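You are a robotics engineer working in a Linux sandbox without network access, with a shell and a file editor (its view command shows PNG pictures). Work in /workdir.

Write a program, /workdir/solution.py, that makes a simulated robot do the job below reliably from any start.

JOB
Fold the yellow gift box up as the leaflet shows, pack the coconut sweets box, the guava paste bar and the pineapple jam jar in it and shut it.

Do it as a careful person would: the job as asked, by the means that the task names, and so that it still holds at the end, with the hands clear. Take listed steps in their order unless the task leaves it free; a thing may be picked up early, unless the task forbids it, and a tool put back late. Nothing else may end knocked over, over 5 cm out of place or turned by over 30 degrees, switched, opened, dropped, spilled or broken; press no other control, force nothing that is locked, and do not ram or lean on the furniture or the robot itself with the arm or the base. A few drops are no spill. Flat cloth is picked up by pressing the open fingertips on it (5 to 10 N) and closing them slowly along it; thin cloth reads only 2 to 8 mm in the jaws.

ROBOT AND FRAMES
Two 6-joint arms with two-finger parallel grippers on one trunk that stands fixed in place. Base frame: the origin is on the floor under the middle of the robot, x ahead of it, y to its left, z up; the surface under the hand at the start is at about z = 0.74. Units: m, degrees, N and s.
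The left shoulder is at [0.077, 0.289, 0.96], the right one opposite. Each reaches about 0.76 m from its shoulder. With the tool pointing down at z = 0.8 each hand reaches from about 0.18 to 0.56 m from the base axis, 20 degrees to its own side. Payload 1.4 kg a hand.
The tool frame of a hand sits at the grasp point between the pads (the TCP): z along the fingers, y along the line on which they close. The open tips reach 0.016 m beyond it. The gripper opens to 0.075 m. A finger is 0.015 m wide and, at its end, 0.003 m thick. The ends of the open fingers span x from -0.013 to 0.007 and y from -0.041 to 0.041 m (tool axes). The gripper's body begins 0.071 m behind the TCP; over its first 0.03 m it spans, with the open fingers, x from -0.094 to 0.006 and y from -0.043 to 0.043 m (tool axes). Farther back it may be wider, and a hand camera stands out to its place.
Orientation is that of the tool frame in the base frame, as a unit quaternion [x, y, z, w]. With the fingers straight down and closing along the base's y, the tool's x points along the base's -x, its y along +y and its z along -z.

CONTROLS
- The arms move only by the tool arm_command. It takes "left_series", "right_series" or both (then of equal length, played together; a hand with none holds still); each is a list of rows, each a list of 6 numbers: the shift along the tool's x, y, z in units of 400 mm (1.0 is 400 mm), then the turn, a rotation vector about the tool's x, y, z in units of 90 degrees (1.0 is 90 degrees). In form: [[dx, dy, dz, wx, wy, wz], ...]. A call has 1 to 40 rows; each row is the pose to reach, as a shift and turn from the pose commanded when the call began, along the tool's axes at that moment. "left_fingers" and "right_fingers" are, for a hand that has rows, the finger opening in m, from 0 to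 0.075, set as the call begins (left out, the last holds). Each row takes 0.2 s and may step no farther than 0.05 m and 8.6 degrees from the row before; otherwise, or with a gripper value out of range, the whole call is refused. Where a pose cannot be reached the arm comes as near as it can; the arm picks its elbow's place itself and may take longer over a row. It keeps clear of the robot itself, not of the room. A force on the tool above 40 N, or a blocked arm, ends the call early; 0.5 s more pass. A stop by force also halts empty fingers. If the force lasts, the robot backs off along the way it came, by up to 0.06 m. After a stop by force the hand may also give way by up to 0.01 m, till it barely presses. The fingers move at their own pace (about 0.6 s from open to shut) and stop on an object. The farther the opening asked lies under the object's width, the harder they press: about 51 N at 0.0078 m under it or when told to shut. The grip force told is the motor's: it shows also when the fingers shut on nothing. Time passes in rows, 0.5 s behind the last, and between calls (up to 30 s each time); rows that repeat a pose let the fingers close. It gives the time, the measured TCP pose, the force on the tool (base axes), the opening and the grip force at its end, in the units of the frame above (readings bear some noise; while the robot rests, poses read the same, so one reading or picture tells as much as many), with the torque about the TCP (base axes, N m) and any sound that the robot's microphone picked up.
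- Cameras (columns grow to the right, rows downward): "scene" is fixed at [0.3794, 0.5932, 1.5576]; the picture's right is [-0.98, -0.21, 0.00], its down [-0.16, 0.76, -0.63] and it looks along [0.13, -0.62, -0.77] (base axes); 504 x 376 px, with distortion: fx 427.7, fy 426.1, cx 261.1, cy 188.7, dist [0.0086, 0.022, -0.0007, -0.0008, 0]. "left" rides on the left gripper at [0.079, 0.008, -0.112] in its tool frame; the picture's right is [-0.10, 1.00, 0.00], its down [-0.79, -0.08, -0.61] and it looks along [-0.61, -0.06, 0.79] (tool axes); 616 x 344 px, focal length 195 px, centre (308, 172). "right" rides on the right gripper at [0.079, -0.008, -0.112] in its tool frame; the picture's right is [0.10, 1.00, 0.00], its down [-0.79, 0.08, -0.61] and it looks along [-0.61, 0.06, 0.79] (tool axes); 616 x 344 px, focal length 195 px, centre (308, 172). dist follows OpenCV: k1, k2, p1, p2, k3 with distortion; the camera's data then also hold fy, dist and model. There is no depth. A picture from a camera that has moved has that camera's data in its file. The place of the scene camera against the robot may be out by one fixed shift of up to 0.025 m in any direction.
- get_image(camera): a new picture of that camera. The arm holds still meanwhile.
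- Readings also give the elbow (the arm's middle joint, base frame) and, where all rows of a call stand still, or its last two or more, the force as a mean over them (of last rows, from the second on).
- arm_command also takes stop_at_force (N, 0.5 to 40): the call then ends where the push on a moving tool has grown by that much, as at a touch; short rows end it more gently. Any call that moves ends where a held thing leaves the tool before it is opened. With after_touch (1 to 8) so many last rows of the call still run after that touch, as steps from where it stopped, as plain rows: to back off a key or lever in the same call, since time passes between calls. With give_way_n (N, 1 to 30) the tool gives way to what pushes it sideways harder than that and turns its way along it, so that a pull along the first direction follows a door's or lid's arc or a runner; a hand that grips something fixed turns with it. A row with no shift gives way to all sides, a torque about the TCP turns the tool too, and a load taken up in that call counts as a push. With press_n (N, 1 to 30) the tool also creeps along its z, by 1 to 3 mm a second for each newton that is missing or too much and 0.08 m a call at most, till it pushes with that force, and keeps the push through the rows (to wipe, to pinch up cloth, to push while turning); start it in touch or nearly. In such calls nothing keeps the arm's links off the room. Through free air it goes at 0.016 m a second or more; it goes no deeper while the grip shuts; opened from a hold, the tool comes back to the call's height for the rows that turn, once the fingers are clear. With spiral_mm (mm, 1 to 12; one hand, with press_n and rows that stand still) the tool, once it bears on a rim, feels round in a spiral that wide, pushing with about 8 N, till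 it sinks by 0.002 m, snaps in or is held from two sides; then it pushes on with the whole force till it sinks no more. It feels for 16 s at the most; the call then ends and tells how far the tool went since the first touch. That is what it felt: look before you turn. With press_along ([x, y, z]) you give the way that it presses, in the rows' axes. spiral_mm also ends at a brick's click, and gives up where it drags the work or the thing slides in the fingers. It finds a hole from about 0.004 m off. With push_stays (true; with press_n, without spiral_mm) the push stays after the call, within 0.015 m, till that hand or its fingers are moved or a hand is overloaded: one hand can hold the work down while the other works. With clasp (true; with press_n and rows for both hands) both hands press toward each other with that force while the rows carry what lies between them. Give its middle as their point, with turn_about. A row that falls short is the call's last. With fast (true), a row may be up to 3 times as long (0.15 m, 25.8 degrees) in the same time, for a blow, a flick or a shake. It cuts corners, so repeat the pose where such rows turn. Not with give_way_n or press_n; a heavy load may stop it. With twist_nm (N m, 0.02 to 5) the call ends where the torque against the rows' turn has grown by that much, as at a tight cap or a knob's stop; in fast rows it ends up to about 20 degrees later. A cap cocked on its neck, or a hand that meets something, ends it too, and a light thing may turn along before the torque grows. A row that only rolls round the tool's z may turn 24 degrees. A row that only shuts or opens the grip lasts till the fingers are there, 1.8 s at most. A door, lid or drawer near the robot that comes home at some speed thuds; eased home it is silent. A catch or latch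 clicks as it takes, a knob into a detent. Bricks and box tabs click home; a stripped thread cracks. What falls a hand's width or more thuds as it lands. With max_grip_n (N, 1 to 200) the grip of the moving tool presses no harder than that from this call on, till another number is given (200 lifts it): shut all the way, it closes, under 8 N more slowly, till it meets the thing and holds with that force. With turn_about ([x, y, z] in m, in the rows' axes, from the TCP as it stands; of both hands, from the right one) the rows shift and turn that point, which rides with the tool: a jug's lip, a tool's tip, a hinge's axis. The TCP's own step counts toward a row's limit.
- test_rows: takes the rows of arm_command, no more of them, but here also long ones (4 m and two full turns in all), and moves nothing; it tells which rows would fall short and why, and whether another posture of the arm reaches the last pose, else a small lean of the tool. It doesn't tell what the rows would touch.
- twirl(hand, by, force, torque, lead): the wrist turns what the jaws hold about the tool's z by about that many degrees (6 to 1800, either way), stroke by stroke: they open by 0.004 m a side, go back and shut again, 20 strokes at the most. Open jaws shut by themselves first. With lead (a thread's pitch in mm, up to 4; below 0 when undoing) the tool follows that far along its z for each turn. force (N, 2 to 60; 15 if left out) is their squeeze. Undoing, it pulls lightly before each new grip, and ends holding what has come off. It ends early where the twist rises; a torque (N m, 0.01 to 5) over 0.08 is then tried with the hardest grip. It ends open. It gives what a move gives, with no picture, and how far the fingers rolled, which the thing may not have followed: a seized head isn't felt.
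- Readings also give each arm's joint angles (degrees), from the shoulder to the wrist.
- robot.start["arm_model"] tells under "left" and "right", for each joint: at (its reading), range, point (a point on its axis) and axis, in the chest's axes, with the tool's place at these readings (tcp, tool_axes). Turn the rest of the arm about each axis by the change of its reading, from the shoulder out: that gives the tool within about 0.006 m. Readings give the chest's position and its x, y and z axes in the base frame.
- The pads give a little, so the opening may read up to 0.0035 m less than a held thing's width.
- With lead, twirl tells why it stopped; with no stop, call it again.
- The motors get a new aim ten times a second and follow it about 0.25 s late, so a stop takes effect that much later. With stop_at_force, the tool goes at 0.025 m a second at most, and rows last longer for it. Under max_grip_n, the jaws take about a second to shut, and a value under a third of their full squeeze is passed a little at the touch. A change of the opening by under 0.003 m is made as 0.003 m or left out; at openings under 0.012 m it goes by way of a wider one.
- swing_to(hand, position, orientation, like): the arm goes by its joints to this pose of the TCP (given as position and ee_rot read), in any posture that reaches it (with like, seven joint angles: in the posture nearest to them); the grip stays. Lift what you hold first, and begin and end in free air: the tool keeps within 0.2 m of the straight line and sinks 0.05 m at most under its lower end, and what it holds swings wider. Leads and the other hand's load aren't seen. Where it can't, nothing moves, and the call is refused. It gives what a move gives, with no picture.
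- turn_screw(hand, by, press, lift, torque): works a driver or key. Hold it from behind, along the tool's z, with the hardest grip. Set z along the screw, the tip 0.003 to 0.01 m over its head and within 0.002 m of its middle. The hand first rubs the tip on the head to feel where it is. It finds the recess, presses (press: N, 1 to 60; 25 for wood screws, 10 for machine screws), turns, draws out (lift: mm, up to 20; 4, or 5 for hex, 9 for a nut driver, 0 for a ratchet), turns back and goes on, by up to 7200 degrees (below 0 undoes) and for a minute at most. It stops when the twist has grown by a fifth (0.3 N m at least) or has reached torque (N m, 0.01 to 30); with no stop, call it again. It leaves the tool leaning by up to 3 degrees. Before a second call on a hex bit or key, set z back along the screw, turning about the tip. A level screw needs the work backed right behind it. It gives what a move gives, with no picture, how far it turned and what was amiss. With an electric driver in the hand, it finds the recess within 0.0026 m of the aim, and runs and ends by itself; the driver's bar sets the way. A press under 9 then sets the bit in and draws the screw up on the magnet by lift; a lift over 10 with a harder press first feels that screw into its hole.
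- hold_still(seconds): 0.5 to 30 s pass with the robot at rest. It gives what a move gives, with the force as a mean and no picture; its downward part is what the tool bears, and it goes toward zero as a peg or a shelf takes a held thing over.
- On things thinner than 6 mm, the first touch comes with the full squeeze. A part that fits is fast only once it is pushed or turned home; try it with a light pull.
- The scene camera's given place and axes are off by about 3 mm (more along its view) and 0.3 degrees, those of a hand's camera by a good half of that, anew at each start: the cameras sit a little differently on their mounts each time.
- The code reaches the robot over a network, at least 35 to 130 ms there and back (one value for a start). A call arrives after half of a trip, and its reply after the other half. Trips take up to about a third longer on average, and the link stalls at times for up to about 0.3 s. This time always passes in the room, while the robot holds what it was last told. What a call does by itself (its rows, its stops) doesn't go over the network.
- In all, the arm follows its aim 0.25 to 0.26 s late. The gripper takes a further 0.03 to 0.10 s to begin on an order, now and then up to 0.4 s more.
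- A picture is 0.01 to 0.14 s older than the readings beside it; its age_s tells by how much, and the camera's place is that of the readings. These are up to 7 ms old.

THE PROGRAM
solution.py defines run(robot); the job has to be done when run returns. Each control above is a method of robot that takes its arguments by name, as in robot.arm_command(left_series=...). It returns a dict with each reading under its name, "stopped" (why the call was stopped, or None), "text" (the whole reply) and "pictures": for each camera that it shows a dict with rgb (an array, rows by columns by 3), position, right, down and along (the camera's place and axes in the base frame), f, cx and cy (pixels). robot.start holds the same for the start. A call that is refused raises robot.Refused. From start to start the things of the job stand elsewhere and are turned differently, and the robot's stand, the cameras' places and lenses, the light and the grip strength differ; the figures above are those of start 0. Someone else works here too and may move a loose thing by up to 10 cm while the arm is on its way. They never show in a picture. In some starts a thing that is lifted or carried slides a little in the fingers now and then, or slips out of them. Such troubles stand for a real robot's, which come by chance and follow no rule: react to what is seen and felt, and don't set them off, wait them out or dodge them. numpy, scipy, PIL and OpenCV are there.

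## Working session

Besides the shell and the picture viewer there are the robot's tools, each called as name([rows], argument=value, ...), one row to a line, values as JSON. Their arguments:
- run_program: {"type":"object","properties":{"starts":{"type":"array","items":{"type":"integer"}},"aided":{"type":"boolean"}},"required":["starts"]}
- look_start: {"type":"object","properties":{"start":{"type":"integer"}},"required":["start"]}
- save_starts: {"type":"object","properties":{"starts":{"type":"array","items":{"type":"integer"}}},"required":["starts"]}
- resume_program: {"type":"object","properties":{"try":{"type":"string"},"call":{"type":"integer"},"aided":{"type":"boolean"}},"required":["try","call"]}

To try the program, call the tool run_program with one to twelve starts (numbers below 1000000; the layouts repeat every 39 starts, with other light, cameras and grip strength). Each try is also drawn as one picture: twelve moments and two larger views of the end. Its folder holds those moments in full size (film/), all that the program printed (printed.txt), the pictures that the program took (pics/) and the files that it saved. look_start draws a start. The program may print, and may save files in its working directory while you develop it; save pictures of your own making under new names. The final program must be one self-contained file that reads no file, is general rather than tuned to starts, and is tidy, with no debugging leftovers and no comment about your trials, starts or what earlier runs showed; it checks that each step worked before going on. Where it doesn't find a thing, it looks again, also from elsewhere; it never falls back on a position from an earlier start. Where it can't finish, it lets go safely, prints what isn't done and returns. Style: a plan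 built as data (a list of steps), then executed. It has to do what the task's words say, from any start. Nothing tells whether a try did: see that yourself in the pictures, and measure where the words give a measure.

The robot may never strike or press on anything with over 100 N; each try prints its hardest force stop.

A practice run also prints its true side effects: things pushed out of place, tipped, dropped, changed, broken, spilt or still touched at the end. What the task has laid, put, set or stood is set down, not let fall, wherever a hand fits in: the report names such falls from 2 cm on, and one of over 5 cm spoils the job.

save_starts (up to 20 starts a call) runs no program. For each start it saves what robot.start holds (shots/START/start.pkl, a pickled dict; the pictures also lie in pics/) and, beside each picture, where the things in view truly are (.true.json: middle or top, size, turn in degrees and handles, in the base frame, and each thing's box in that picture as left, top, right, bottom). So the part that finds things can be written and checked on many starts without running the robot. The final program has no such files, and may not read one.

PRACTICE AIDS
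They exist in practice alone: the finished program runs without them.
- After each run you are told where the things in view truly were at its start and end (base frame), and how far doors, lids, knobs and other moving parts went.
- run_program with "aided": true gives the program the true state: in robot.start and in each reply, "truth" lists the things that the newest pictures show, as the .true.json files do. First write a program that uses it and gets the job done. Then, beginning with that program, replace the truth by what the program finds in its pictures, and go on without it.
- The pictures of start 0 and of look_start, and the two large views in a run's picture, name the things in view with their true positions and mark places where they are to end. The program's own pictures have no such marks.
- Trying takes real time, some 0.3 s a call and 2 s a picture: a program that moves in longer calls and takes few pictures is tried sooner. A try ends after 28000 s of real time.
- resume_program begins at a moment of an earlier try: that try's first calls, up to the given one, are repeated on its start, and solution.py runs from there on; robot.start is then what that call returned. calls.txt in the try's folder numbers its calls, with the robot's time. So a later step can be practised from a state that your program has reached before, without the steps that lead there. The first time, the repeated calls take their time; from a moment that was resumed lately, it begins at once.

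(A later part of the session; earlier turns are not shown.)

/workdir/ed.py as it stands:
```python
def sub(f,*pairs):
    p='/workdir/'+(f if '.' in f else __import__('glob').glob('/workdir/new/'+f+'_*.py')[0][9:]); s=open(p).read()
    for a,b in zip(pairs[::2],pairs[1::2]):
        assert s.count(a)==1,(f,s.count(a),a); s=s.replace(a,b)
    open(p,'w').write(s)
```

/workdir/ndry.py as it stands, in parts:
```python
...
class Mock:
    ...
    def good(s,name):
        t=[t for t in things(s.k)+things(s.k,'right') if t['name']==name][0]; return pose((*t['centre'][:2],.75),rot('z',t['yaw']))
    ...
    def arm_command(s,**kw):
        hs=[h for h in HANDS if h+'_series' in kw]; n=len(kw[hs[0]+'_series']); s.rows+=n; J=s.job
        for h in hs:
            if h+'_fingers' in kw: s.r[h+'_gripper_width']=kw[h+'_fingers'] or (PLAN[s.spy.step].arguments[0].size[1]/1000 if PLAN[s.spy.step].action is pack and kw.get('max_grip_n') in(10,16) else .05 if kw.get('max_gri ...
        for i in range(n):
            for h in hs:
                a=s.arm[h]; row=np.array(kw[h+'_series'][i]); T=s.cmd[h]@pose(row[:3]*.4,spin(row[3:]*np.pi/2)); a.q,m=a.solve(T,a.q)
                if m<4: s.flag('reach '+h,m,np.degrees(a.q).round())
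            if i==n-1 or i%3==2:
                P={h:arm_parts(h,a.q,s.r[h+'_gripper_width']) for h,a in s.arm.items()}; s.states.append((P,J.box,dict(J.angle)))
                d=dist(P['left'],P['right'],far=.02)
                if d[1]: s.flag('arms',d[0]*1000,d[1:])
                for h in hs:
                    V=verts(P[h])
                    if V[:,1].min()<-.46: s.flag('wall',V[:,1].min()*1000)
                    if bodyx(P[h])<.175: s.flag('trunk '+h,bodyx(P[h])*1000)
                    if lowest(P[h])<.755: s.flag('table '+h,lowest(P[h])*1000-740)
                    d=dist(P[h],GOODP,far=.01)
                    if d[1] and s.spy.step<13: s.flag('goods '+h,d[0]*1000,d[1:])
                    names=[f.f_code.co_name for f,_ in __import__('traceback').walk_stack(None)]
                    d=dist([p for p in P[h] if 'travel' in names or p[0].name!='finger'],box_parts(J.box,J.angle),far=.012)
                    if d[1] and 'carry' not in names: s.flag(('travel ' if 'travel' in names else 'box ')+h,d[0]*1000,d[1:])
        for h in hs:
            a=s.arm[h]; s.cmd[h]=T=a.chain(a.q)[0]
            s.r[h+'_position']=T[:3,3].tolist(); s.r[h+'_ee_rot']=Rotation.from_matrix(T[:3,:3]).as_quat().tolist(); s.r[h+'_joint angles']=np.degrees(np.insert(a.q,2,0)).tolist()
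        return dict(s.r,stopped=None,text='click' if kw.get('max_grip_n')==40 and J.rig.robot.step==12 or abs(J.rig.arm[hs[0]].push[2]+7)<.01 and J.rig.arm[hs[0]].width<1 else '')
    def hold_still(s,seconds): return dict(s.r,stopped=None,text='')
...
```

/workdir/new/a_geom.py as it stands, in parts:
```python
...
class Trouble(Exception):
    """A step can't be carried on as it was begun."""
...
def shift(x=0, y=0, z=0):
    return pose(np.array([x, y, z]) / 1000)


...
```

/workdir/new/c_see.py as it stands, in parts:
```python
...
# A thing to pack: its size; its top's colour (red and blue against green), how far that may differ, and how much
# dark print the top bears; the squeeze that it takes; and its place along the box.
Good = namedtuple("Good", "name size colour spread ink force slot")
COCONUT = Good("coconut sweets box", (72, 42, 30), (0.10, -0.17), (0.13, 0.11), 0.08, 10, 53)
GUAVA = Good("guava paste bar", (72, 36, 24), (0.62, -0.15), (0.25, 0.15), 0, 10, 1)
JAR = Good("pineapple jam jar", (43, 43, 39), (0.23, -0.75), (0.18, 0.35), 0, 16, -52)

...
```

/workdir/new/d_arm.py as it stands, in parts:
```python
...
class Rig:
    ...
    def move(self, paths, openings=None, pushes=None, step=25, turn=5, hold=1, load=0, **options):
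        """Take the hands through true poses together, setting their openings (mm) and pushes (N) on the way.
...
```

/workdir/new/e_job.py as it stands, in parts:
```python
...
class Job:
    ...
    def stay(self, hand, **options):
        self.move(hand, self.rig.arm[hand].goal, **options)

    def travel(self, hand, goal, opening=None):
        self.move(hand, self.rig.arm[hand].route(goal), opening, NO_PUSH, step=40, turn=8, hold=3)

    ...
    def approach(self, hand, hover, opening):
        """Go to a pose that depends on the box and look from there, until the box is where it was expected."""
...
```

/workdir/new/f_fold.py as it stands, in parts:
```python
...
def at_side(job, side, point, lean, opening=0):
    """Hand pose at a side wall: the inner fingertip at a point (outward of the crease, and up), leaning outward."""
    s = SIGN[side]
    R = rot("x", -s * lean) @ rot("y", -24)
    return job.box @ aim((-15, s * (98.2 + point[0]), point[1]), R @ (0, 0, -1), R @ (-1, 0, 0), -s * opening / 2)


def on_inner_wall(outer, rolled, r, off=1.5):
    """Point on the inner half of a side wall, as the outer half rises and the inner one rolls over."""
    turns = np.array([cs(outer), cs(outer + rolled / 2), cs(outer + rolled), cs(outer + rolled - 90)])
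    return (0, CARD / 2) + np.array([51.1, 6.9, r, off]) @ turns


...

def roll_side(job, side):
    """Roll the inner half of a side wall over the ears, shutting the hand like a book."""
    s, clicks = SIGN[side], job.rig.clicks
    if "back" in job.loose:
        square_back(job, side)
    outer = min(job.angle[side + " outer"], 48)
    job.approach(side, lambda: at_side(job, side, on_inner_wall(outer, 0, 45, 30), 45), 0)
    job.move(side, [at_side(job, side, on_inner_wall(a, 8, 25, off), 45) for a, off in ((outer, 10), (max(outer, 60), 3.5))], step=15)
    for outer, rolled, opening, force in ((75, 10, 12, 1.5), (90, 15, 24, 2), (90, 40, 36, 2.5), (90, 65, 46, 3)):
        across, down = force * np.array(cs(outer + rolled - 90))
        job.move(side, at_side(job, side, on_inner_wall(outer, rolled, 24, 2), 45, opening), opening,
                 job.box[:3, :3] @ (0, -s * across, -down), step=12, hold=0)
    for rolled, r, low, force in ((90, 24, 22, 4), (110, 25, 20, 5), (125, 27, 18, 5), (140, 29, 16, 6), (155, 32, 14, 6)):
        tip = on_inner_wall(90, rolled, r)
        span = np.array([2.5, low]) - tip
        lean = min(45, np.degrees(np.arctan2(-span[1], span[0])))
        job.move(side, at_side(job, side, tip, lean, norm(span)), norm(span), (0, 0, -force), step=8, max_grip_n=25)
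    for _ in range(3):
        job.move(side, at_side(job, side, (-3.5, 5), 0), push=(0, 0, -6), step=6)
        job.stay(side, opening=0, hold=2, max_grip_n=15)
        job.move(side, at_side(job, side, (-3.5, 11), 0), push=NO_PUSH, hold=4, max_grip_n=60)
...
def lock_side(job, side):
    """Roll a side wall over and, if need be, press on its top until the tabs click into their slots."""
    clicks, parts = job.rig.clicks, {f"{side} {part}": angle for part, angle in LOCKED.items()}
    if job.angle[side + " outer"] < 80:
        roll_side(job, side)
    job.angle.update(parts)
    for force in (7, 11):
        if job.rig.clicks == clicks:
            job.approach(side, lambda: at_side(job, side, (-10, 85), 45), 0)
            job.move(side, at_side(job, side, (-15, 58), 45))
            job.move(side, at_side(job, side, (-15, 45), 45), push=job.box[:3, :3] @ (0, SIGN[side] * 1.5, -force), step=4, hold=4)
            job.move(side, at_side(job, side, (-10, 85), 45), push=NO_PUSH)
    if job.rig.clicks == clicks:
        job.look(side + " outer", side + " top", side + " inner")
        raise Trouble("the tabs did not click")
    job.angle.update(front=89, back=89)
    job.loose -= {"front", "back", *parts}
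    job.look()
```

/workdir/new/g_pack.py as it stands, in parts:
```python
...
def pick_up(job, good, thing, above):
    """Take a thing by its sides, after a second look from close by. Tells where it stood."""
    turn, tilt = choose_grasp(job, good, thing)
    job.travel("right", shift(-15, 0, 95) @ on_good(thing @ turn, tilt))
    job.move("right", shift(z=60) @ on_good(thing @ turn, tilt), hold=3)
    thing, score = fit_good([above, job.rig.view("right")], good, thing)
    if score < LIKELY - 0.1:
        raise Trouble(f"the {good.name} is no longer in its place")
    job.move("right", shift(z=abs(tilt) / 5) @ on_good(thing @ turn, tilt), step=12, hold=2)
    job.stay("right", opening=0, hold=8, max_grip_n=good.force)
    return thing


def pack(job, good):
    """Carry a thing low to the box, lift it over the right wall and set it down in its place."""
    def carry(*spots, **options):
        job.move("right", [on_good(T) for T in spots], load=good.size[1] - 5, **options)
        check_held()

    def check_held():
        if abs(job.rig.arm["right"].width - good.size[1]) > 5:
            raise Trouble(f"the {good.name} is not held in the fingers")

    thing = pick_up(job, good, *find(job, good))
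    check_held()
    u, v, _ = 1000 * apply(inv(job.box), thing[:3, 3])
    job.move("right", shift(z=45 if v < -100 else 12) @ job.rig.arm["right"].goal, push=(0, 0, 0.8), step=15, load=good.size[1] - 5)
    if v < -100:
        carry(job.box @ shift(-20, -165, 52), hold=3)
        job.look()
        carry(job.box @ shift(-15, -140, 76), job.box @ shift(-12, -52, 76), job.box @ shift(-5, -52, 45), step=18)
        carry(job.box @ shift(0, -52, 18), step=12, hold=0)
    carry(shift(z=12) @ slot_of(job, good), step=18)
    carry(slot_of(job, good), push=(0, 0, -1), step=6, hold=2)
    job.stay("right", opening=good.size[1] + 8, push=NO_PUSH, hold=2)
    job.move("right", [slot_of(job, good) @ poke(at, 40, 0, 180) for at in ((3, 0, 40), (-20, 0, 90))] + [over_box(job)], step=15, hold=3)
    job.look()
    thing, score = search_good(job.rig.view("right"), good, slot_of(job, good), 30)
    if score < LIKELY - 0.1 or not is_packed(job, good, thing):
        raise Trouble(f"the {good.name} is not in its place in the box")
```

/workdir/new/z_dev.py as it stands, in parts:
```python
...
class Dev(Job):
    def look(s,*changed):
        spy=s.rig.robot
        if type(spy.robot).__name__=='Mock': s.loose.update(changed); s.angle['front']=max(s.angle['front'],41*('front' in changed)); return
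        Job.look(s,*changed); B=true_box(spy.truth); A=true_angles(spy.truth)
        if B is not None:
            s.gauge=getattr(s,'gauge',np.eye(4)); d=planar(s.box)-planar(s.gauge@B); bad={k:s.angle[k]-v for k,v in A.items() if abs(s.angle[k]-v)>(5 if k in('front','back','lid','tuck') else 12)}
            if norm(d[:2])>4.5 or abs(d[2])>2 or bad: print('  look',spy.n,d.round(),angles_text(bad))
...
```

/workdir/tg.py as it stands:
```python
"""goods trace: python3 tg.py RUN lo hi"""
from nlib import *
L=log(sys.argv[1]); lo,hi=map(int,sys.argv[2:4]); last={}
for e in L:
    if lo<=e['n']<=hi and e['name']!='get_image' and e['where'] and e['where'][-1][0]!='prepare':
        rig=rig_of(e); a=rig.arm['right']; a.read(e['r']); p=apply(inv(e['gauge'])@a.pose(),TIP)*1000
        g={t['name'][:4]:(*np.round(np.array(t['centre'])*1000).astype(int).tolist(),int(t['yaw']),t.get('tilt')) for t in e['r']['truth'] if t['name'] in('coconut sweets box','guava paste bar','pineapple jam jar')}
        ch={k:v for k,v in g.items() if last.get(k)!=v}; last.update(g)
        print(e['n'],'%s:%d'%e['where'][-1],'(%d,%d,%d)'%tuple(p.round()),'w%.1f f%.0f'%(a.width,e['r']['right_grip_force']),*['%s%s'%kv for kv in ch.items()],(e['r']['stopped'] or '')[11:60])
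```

resume_program(try="076_start10", call=378, aided=true)

```text
start 10: the program ran to its end; ended at 611 s after 32 calls; force stops 0; side effects: none; picture: runs/079_start10/film.png
truly, at the start (base frame, m): yellow gift box middle [0.411, 0.068, 0.741], turned -86.0 degrees; coconut sweets box middle [0.607, -0.214, 0.765], turned -85.0 degrees; yellow gift box inside top [0.415, 0.068, 0.743], turned -86.0 degrees; guava paste bar middle [0.522, -0.217, 0.762], turned -85.0 degrees; pineapple jam jar middle [0.44, -0.219, 0.769], turned -88.0 degrees; yellow gift box front wall middle [0.329, 0.062, 0.741], turned to 0.0 degrees (shut 90.0, open 0.0); yellow gift box left front ear middle [0.322, 0.181, 0.741], turned to -0.0 degrees (shut 90.0, open 0.0); yellow gift box right front ear middle [0.339, -0.057, 0.741], turned to -0.0 degrees (shut 90.0, open 0.0); yellow gift box left outer wall middle [0.402, 0.192, 0.741], turned to -0.0 degrees (shut 90.0, open 0.0); yellow gift box right outer wall middle [0.419, -0.056, 0.741], turned to -0.0 degrees (shut 90.0, open 0.0); yellow gift box left wall top middle [0.4, 0.22, 0.741], turned to 0.0 degrees (shut 90.0, open 0.0); yellow gift box back wall middle [0.493, 0.074, 0.741], turned to -0.0 degrees (shut 90.0, open 0.0); yellow gift box right wall top middle [0.421, -0.085, 0.741], turned to 0.0 degrees (shut 90.0, open 0.0); yellow gift box left inner wall middle [0.398, 0.249, 0.741], turned to 0.0 degrees (shut 90.0, open 0.0); yellow gift box left back ear middle [0.483, 0.193, 0.741], turned to 0.0 degrees (shut 90.0, open 0.0); yellow gift box right inner wall middle [0.423, -0.113, 0.741], turned to 0.0 degrees (shut 90.0, open 0.0)
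truly, at the end (base frame, m): yellow gift box middle [0.4, 0.116, 0.741], turned -57.0 degrees; coconut sweets box middle [0.609, -0.215, 0.765], turned -87.0 degrees; guava paste bar middle [0.522, -0.217, 0.762], turned -85.0 degrees; pineapple jam jar middle [0.44, -0.219, 0.769], turned -88.0 degrees; yellow gift box left lid wing middle [0.39, 0.235, 0.849], turned to 1.2 degrees (shut 90.0, open 0.0); yellow gift box left wall top middle [0.348, 0.196, 0.793], turned to 80.4 degrees (shut 90.0, open 0.0); yellow gift box left outer wall middle [0.346, 0.199, 0.767], turned to 89.5 degrees (shut 90.0, open 0.0); yellow gift box left inner wall middle [0.35, 0.193, 0.769], turned to 98.7 degrees (shut 90.0, open 0.0); yellow gift box tuck flap middle [0.448, 0.147, 0.924], turned to 1.0 degrees (shut 90.0, open 0.0); yellow gift box lid middle [0.448, 0.147, 0.847], turned to 0.7 degrees (shut 90.0, open 0.0); sweets board middle [0.522, -0.217, 0.745], turned -88.0 degrees; yellow gift box back wall middle [0.448, 0.147, 0.767], turned to 89.4 degrees (shut 90.0, open 0.0); yellow gift box front wall middle [0.353, 0.085, 0.767], turned to 89.6 degrees (shut 90.0, open 0.0); yellow gift box right wall top middle [0.452, 0.036, 0.793], turned to 81.5 degrees (shut 90.0, open 0.0); yellow gift box right outer wall middle [0.454, 0.034, 0.767], turned to 89.5 degrees (shut 90.0, open 0.0); yellow gift box right inner wall middle [0.45, 0.04, 0.768], turned to 97.6 degrees (shut 90.0, open 0.0)
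truly, parts that move: yellow gift box front wall turns from 90 (shut) to 0 (open) degrees: 0 at the start, 0 to 89.6 on the way, 89.6 at the end; yellow gift box left front ear turns from 90 (shut) to 0 (open) degrees: -0 at the start, -0 to -0 on the way, -0 at the end; yellow gift box right front ear turns from 90 (shut) to 0 (open) degrees: -0 at the start, -0 to 89.5 on the way, 89.5 at the end; yellow gift box left outer wall turns from 90 (shut) to 0 (open) degrees: -0 at the start, -0 to 89.5 on the way, 89.5 at the end; yellow gift box right outer wall turns from 90 (shut) to 0 (open) degrees: -0 at the start, -0 to 89.5 on the way, 89.5 at the end; yellow gift box left wall top turns from 90 (shut) to 0 (open) degrees: 0 at the start, 0 to 80.4 on the way, 80.4 at the end; yellow gift box back wall turns from 90 (shut) to 0 (open) degrees: -0 at the start, -0 to 89.4 on the way, 89.4 at the end; yellow gift box right wall top turns from 90 (shut) to 0 (open) degrees: 0 at the start, 0 to 81.5 on the way, 81.5 at the end
   search 390 coco 0.63 [-3, 1, -1, 0]
   fit 393 coco 0.90 [-2, -4, -4, -1]
  ! 396 stopped in row 5 (right hand): the held thing left [('pack', 1218)]
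pack the coconut sweets box: the move was stopped: stopped in row 5 (right hand): the held thing left the tool; the commanded pose is now the measured one
13 FAIL n399 t590 (400,116,33) 
   search 401 coco 0.63 [0, 3, -5, -1]
   fit 404 coco 0.87 [-2, -2, -4, -1]
  ! 407 stopped in row 5 (right hand): the held thing left [('pack', 1218)]
pack the coconut sweets box: the move was stopped: stopped in row 5 (right hand): the held thing left the tool; the commanded pose is now the measured one
13 FAIL n410 t611 (400,116,33)
```

```bash
cd /workdir && python3 tg.py 079 386 480
```

```text
389 pack:1215 (486,-224,883) w64.5 f0 coco(607, -214, 765, -85, 0) guav(522, -217, 762, -85, 0) pine(440, -219, 769, -88, 0) 
391 pack:1215 (588,-209,853) w64.5 f0 
392 pack:1215 (603,-204,820) w64.5 f0 
394 pack:1215 (605,-210,760) w64.5 f0 
395 pack:1215 (605,-210,760) w44.4 f10 coco(606, -214, 765, -85, 0) 
396 pack:1218 (608,-209,807) w16.8 f0 coco(608, -214, 765, -86, 0) row 5 (right hand): the held thing left the tool;
397 pack:1218 (608,-208,807) w0.0 f13 
398 withdraw:796 (609,-209,813) w0.0 f13 
399 withdraw:799 (318,-229,930) w0.0 f13 
400 pack:1215 (487,-224,882) w63.9 f0 
402 pack:1215 (592,-207,849) w63.9 f0 
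403 pack:1215 (606,-203,815) w63.9 f0 
405 pack:1215 (606,-208,762) w63.9 f0 
406 pack:1215 (605,-207,758) w44.4 f9 coco(607, -214, 765, -86, 0) 
407 pack:1218 (608,-208,810) w14.1 f0 coco(609, -215, 765, -87, 0) row 5 (right hand): the held thing left the tool;
408 pack:1218 (610,-207,813) w0.0 f12 
409 withdraw:796 (610,-209,815) w0.0 f13 
410 withdraw:799 (319,-231,932) w0.0 f12 
```

```bash
cd /workdir && python3 - <<'P'
from ed import sub
sub('c','0.08, 10, 53','0.08, 25, 53','0, 10, 1)','0, 25, 1)','0, 16, -52','0, 25, -52')
sub('g','''    job.stay("right", opening=0, hold=8, max_grip_n=good.force)
''','''    job.stay("right", opening=0, hold=8, max_grip_n=good.force)
    job.move("right", shift(z=8) @ job.rig.arm["right"].goal, push=(0, 0, 0.8), step=2, hold=3, load=good.size[1] - 5)
''','shift(z=45 if v < -100 else 12) @ job.rig.arm["right"].goal, push=(0, 0, 0.8), step=15','shift(z=37 if v < -100 else 4) @ job.rig.arm["right"].goal, step=15')
sub('ndry.py','in(10,16)','==PLAN[s.spy.step].arguments[0].force')
P
./nmk "last=16,run='076_start10',first=13,attempts=2"
```

```text
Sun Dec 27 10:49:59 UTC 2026
resume 076_start10 378
```

resume_program(try="076_start10", call=378, aided=true)

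```text
start 10: the program ran to its end; ended at 692 s after 97 calls; force stops 0; side effects: none; picture: runs/080_start10/film.png
truly, at the start (base frame, m): yellow gift box middle [0.411, 0.068, 0.741], turned -86.0 degrees; coconut sweets box middle [0.607, -0.214, 0.765], turned -85.0 degrees; yellow gift box inside top [0.415, 0.068, 0.743], turned -86.0 degrees; guava paste bar middle [0.522, -0.217, 0.762], turned -85.0 degrees; pineapple jam jar middle [0.44, -0.219, 0.769], turned -88.0 degrees; yellow gift box front wall middle [0.329, 0.062, 0.741], turned to 0.0 degrees (shut 90.0, open 0.0); yellow gift box left front ear middle [0.322, 0.181, 0.741], turned to -0.0 degrees (shut 90.0, open 0.0); yellow gift box right front ear middle [0.339, -0.057, 0.741], turned to -0.0 degrees (shut 90.0, open 0.0); yellow gift box left outer wall middle [0.402, 0.192, 0.741], turned to -0.0 degrees (shut 90.0, open 0.0); yellow gift box right outer wall middle [0.419, -0.056, 0.741], turned to -0.0 degrees (shut 90.0, open 0.0); yellow gift box left wall top middle [0.4, 0.22, 0.741], turned to 0.0 degrees (shut 90.0, open 0.0); yellow gift box back wall middle [0.493, 0.074, 0.741], turned to -0.0 degrees (shut 90.0, open 0.0); yellow gift box right wall top middle [0.421, -0.085, 0.741], turned to 0.0 degrees (shut 90.0, open 0.0); yellow gift box left inner wall middle [0.398, 0.249, 0.741], turned to 0.0 degrees (shut 90.0, open 0.0); yellow gift box left back ear middle [0.483, 0.193, 0.741], turned to 0.0 degrees (shut 90.0, open 0.0); yellow gift box right inner wall middle [0.423, -0.113, 0.741], turned to 0.0 degrees (shut 90.0, open 0.0)
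truly, at the end (base frame, m): yellow gift box middle [0.388, 0.036, 0.741], turned -90.0 degrees; coconut sweets box middle [0.389, 0.088, 0.758], turned -179.0 degrees; yellow gift box inside top [0.392, 0.036, 0.743], turned -90.0 degrees; guava paste bar middle [0.395, 0.04, 0.755], turned 176.0 degrees; pineapple jam jar middle [0.392, -0.015, 0.762], turned -150.0 degrees; yellow gift box left wall top middle [0.388, 0.131, 0.793], turned to 81.1 degrees (shut 90.0, open 0.0); yellow gift box left lid wing middle [0.445, 0.141, 0.849], turned to 1.2 degrees (shut 90.0, open 0.0); yellow gift box left front ear middle [0.356, 0.131, 0.766], turned to 89.5 degrees (shut 90.0, open 0.0); yellow gift box left inner wall middle [0.388, 0.127, 0.769], turned to 98.0 degrees (shut 90.0, open 0.0); yellow gift box left outer wall middle [0.388, 0.134, 0.767], turned to 89.5 degrees (shut 90.0, open 0.0); yellow gift box lid middle [0.446, 0.036, 0.847], turned to 0.5 degrees (shut 90.0, open 0.0); yellow gift box front wall middle [0.332, 0.036, 0.767], turned to 89.6 degrees (shut 90.0, open 0.0); yellow gift box tuck flap middle [0.445, 0.036, 0.924], turned to 1.0 degrees (shut 90.0, open 0.0); yellow gift box back wall middle [0.445, 0.036, 0.767], turned to 89.4 degrees (shut 90.0, open 0.0); yellow gift box right wall top middle [0.389, -0.059, 0.793], turned to 81.6 degrees (shut 90.0, open 0.0); yellow gift box right inner wall middle [0.389, -0.056, 0.768], turned to 97.5 degrees (shut 90.0, open 0.0)
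truly, parts that move: yellow gift box front wall turns from 90 (shut) to 0 (open) degrees: 0 at the start, 0 to 89.6 on the way, 89.6 at the end; yellow gift box left front ear turns from 90 (shut) to 0 (open) degrees: -0 at the start, -0 to 89.8 on the way, 89.5 at the end; yellow gift box right front ear turns from 90 (shut) to 0 (open) degrees: -0 at the start, -0 to 89.5 on the way, 89.5 at the end; yellow gift box left outer wall turns from 90 (shut) to 0 (open) degrees: -0 at the start, -0 to 90.4 on the way, 89.5 at the end; yellow gift box right outer wall turns from 90 (shut) to 0 (open) degrees: -0 at the start, -0 to 89.5 on the way, 89.5 at the end; yellow gift box left wall top turns from 90 (shut) to 0 (open) degrees: 0 at the start, 0 to 81.1 on the way, 81.1 at the end; yellow gift box back wall turns from 90 (shut) to 0 (open) degrees: -0 at the start, -0 to 89.4 on the way, 89.4 at the end; yellow gift box right wall top turns from 90 (shut) to 0 (open) degrees: 0 at the start, 0 to 81.6 on the way, 81.6 at the end
   search 390 coco 0.63 [-2, 1, -1, 2]
   fit 393 coco 0.90 [-2, -3, -3, -2]
   search 411 coco 0.73 [-6, 0, 5, 2]
13 ok n411 t600 (394,118,30) 
   search 414 guav 0.79 [-1, -8, -4, -2]
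   fit 417 guav 0.62 [-1, -8, -3, -1]
   search 435 guav 0.72 [-5, 1, 0, 1]
14 ok n435 t636 (394,119,30) 
   search 438 pine 0.77 [-1, -5, 0, 0]
   fit 441 pine 0.86 [-3, -4, -3, 0]
   search 459 pine 0.60 [-4, -7, -4, 0]
15 ok n459 t670 (395,113,32) 
16 ok n475 t691 (388,35,0)
```

```bash
cd /workdir && python3 tg.py 080 386 480
```

```text
389 pack:1216 (486,-225,882) w64.5 f0 coco(607, -214, 765, -85, 0) guav(522, -217, 762, -85, 0) pine(440, -219, 769, -88, 0) 
391 pack:1216 (589,-209,856) w64.5 f0 
392 pack:1216 (602,-205,819) w64.5 f0 
394 pack:1216 (604,-209,760) w64.5 f0 
395 pack:1216 (604,-209,758) w45.9 f23 coco(606, -214, 765, -85, 1) 
396 pack:1216 (605,-209,766) w42.6 f25 coco(606, -214, 770, -85, 7) 
397 pack:1219 (604,-210,800) w42.6 f25 coco(606, -215, 803, -85, 7) 
398 pack:1221 (471,-28,797) w42.6 f24 coco(467, -30, 799, -145, 4) 
402 pack:1223 (425,71,792) w42.6 f24 coco(421, 67, 794, -144, 4) 
403 pack:1224 (429,74,766) w42.6 f24 coco(425, 69, 767, -145, 4) 
404 pack:1225 (376,169,768) w42.6 f24 coco(371, 164, 767, -144, 4) 
405 pack:1226 (374,166,758) w42.3 f22 coco(371, 160, 759, -145, 3) 
406 pack:1227 (376,164,752) w50.1 f0 coco(370, 160, 758, -147, 0) 
407 pack:1228 (360,91,869) w50.1 f0 coco(370, 160, 758, -146, 0) 
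413 pack:1216 (487,-225,884) w58.2 f0 
415 pack:1216 (506,-220,851) w58.2 f0 
416 pack:1216 (520,-217,815) w58.2 f0 
418 pack:1216 (519,-216,758) w58.2 f0 
419 pack:1216 (520,-216,757) w35.7 f26 
420 pack:1216 (518,-216,762) w35.7 f26 guav(521, -217, 766, -85, 1) 
421 pack:1219 (519,-216,799) w35.7 f26 guav(521, -216, 804, -85, 0) 
422 pack:1221 (463,-28,801) w35.7 f26 guav(461, -28, 804, -148, 1) 
426 pack:1223 (419,73,794) w35.7 f26 guav(419, 70, 796, -148, 1) 
427 pack:1224 (421,73,766) w35.7 f26 guav(421, 70, 768, -149, 2) 
428 pack:1225 (399,126,767) w35.7 f26 guav(398, 124, 768, -148, 0) 
429 pack:1226 (398,122,754) w35.7 f26 guav(399, 119, 755, -149, 1) 
430 pack:1227 (400,121,751) w43.5 f0 coco(368, 164, 758, -149, 0) guav(399, 120, 755, -149, 0) 
431 pack:1228 (352,94,869) w43.5 f0 
437 pack:1216 (487,-225,882) w64.5 f0 
439 pack:1216 (427,-218,854) w64.5 f0 
440 pack:1216 (439,-218,818) w64.5 f0 
442 pack:1216 (438,-217,756) w64.5 f0 
443 pack:1216 (443,-216,759) w42.3 f25 pine(442, -220, 770, -89, 0) 
444 pack:1216 (439,-216,764) w42.3 f25 pine(438, -221, 774, -89, 1) 
445 pack:1219 (443,-216,804) w42.3 f25 pine(441, -221, 814, -89, 1) 
446 pack:1221 (464,-27,803) w42.3 f25 pine(458, -29, 812, -118, 0) 
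450 pack:1223 (417,72,792) w42.3 f25 pine(412, 67, 800, -118, 2) 
451 pack:1224 (421,74,766) w42.3 f25 pine(417, 69, 773, -118, 2) 
452 pack:1225 (425,78,764) w42.3 f25 pine(421, 73, 772, -118, 1) 
453 pack:1226 (427,80,756) w42.0 f25 coco(368, 162, 758, -148, 0) guav(399, 118, 755, -149, 0) pine(424, 76, 765, -118, 1) 
454 pack:1227 (427,81,755) w51.0 f0 coco(367, 159, 758, -147, 0) guav(398, 121, 755, -152, 0) pine(424, 74, 762, -118, 0) 
455 pack:1228 (351,97,870) w51.0 f0 coco(367, 158, 758, -147, 0) 
473 release:763 (317,-230,931) w51.0 f0 coco(389, 88, 759, -179, 1) guav(395, 40, 756, 176, 1) pine(392, -15, 763, -150, 1) 
474 release:764 (317,-230,931) w51.0 f0 coco(389, 88, 758, -179, 0) guav(395, 40, 755, 176, 0) pine(392, -15, 762, -150, 0) 
475 release:766 (317,-230,931) w51.0 f0 
```

```bash
cd /workdir && python3 - <<'P'
from ed import sub
sub('c','0.08, 25, 53','0.08, 53','0, 25, 1)','0, 1)','0, 25, -52','0, -52','ink force slot','ink slot','; the squeeze that it takes; and','; and')
sub('g','good.force','22')
sub('ndry.py','==PLAN[s.spy.step].arguments[0].force','==22')
sub('f','''    outer = min(job.angle[side + " outer"], 48)
    job.approach(side, lambda: at_side(job, side, on_inner_wall(outer, 0, 45, 30), 45), 0)
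    job.move(side, [at_side(job, side, on_inner_wall(a, 8, 25, off), 45) for a, off in ((outer, 10), (max(outer, 60), 3.5))], step=15)
    for outer, rolled, opening, force in ((75, 10, 12, 1.5), (90, 15, 24, 2), (90, 40, 36, 2.5), (90, 65, 46, 3)):
        across, down = force * np.array(cs(outer + rolled - 90))
        job.move(side, at_side(job, side, on_inner_wall(outer, rolled, 24, 2), 45, opening), opening,
                 job.box[:3, :3] @ (0, -s * across, -down), step=12, hold=0)
''','''    if job.angle[side + " inner"] > 30:
        job.approach(side, lambda: at_side(job, side, (20, 110), 45, 70), 70)
        job.move(side, [at_side(job, side, point, 45, 70) for point in ((5, 66), (-20, 64), (-44, 68))], step=12)
    else:
        start_roll(job, side)
''','''def roll_side(job, side):''','''def start_roll(job, side):
    """Push a straight side wall upright and bend its inner half over, spreading the fingers meanwhile."""
    outer = min(job.angle[side + " outer"], 48)
    job.approach(side, lambda: at_side(job, side, on_inner_wall(outer, 0, 45, 30), 45), 0)
    job.move(side, [at_side(job, side, on_inner_wall(a, 8, 25, off), 45) for a, off in ((outer, 10), (max(outer, 60), 3.5))], step=15)
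    for outer, rolled, opening, force in ((75, 10, 12, 1.5), (90, 15, 24, 2), (90, 40, 36, 2.5), (90, 65, 46, 3)):
        across, down = force * np.array(cs(outer + rolled - 90))
        job.move(side, at_side(job, side, on_inner_wall(outer, rolled, 24, 2), 45, opening), opening,
                 job.box[:3, :3] @ (0, -SIGN[side] * across, -down), step=12, hold=0)
    job.angle[side + " inner"] = 40


def roll_side(job, side):''','''    s, clicks = SIGN[side], job.rig.clicks
    if "back"''','''    clicks = job.rig.clicks
    if "back"''','''    clicks, parts = job.rig.clicks, {f"{side} {part}": angle for part, angle in LOCKED.items()}
    if job.angle[side + " outer"] < 80:
        roll_side(job, side)
    job.angle.update(parts)
    for force in (7, 11):
        if job.rig.clicks == clicks:
            job.approach(side, lambda: at_side(job, side, (-10, 85), 45), 0)
            job.move(side, at_side(job, side, (-15, 58), 45))
            job.move(side, at_side(job, side, (-15, 45), 45), push=job.box[:3, :3] @ (0, SIGN[side] * 1.5, -force), step=4, hold=4)
            job.move(side, at_side(job, side, (-10, 85), 45), push=NO_PUSH)
    if job.rig.clicks == clicks:
        job.look(side + " outer", side + " top", side + " inner")
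        raise Trouble("the tabs did not click")
    job.angle.update(front=89, back=89)
    job.loose -= {"front", "back", *parts}
    job.look()
''','''    clicks, parts = job.rig.clicks, {f"{side} {part}": angle for part, angle in LOCKED.items()}
    roll_side(job, side)
    job.angle.update(parts)
    for force in (7, 11, None):
        job.travel(side, at_side(job, side, (-10, 85), 45), 0)
        job.look(side + " outer")
        if job.angle[side + " outer"] < 72:
            job.angle.update({side + " top": 55, side + " inner": 60})
            raise Trouble("the wall sprang back")
        if job.rig.clicks > clicks:
            break
        if force is None:
            raise Trouble("the tabs did not click")
        job.move(side, at_side(job, side, (-15, 58), 45))
        job.move(side, at_side(job, side, (-15, 45), 45), push=job.box[:3, :3] @ (0, SIGN[side] * 1.5, -force), step=4, hold=4)
    job.angle.update(parts, front=89, back=89)
    job.loose -= {"front", "back", *parts}
''')
sub('ndry.py',"kw.get('max_grip_n')==40 and J.rig.robot.step==12","kw.get('max_grip_n')==60 and J.rig.robot.step==12")
P
python3 ndry.py "(9,12,(450,105,15),11)"
./nmk "last=99,attempts=3"
```

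```text
9 raise the left wall  rows 72 states 342
10 lock the left wall  rows 161 states 369
      box left -15 ('body', 'left inner') roll_side:230<lock_side:251 398
      travel left 5 ('body', 'tuck') travel:38<lock_side:254 419
11 raise the right wall  rows 129 states 428
      box left 6 ('j5', 'tuck') hold:150 457
12 lock the right wall  rows 84 states 476
      box left 7 ('j5', 'tuck') hold:150 477
      box right -15 ('body', 'right inner') roll_side:230<lock_side:251 488
      travel right -14 ('body', 'tuck') travel:38<lock_side:254 506
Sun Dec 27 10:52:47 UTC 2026
```

```bash
cd /workdir && python3 tr.py 076_start10 362 375 lid,back,tuck,Rw | cut -c1-120; python3 - <<'P'
from ed import sub
sub('f','''    job.move(side, at_side(job, side, (-3.5, 85), 0), step=15)
''','''    job.move(side, [at_side(job, side, (-3.5, 40), 0), at_side(job, side, (-3.5, 72), 22)], step=15)
''','''    job.angle[side + " inner"] = 40
''','''    job.angle.update({side + " outer": 90, side + " top": 55, side + " inner": 60})
''')
P
python3 ndry.py "(9,12,(450,105,15),11)"
```

```text
362 lock_side:1043:1030 r(-17,-100,7)e(-2,-5,3)a1 w17.4 box+2,-4,+0 back88 Rw0  
363 lock_side:1043:1031 r(-17,-97,7)e(-2,-2,3)a1 w8.7 box+2,-4,+0 back88 Rw0  
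364 lock_side:1043:1034 box+2,-4,+0 back88 Rw0  
365 lock_side:1043:1035 r(-15,-96,8)e(0,-2,4)a1 w27.6 box+3,-4,+0 back88 Rw0  
366 lock_side:1043:1036 r(-17,-95,78)e(-2,-1,-7)a0 w27.6 box+2,-4,+0 lid1 Rw0  
367 lock_side:1047:623 r(-16,-90,79)e(-1,-2,-6)a1 w0.0 box+2,-4,+0 lid1 Rw0 click stopped in row 9 (right hand):
368 lock_side:1047:623 box+2,-4,+0 lid1 Rw0  
369 lock_side:1047:623 r(-16,-90,80)e(-1,-2,-5)a1 w0.0 box+2,-4,+0 lid1 Rw0  
373 lock_side:1048 r(-18,-84,55)e(-3,-1,-3)a1 w0.0 box+1,-4,+0 back89 lid1 Rw0  
374 lock_side:1049 r(-16,-83,48)e(-1,0,3)a0 w0.0 box+1,-4,+0 back89 lid1 Rw0  
375 lock_side:1050 r(-20,-92,79)e(-5,-4,-6)a1 w0.0 box-1,-8,-1 back89 lid1 Rw0  
9 raise the left wall  rows 72 states 342
10 lock the left wall  rows 163 states 369
      box left -2 ('j5', 'tuck') roll_side:233<lock_side:251 405
      travel left 8 ('finger', 'left top') travel:38<lock_side:254 426
11 raise the right wall  rows 129 states 428
      box left 6 ('j5', 'tuck') hold:150 457
12 lock the right wall  rows 85 states 476
      box left 7 ('j5', 'tuck') hold:150 477
      box right -1 ('body', 'tuck') roll_side:245<lock_side:251 504
```

```bash
cd /workdir && ./nmk "last=99,attempts=3"
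```

```text
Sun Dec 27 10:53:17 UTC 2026
```

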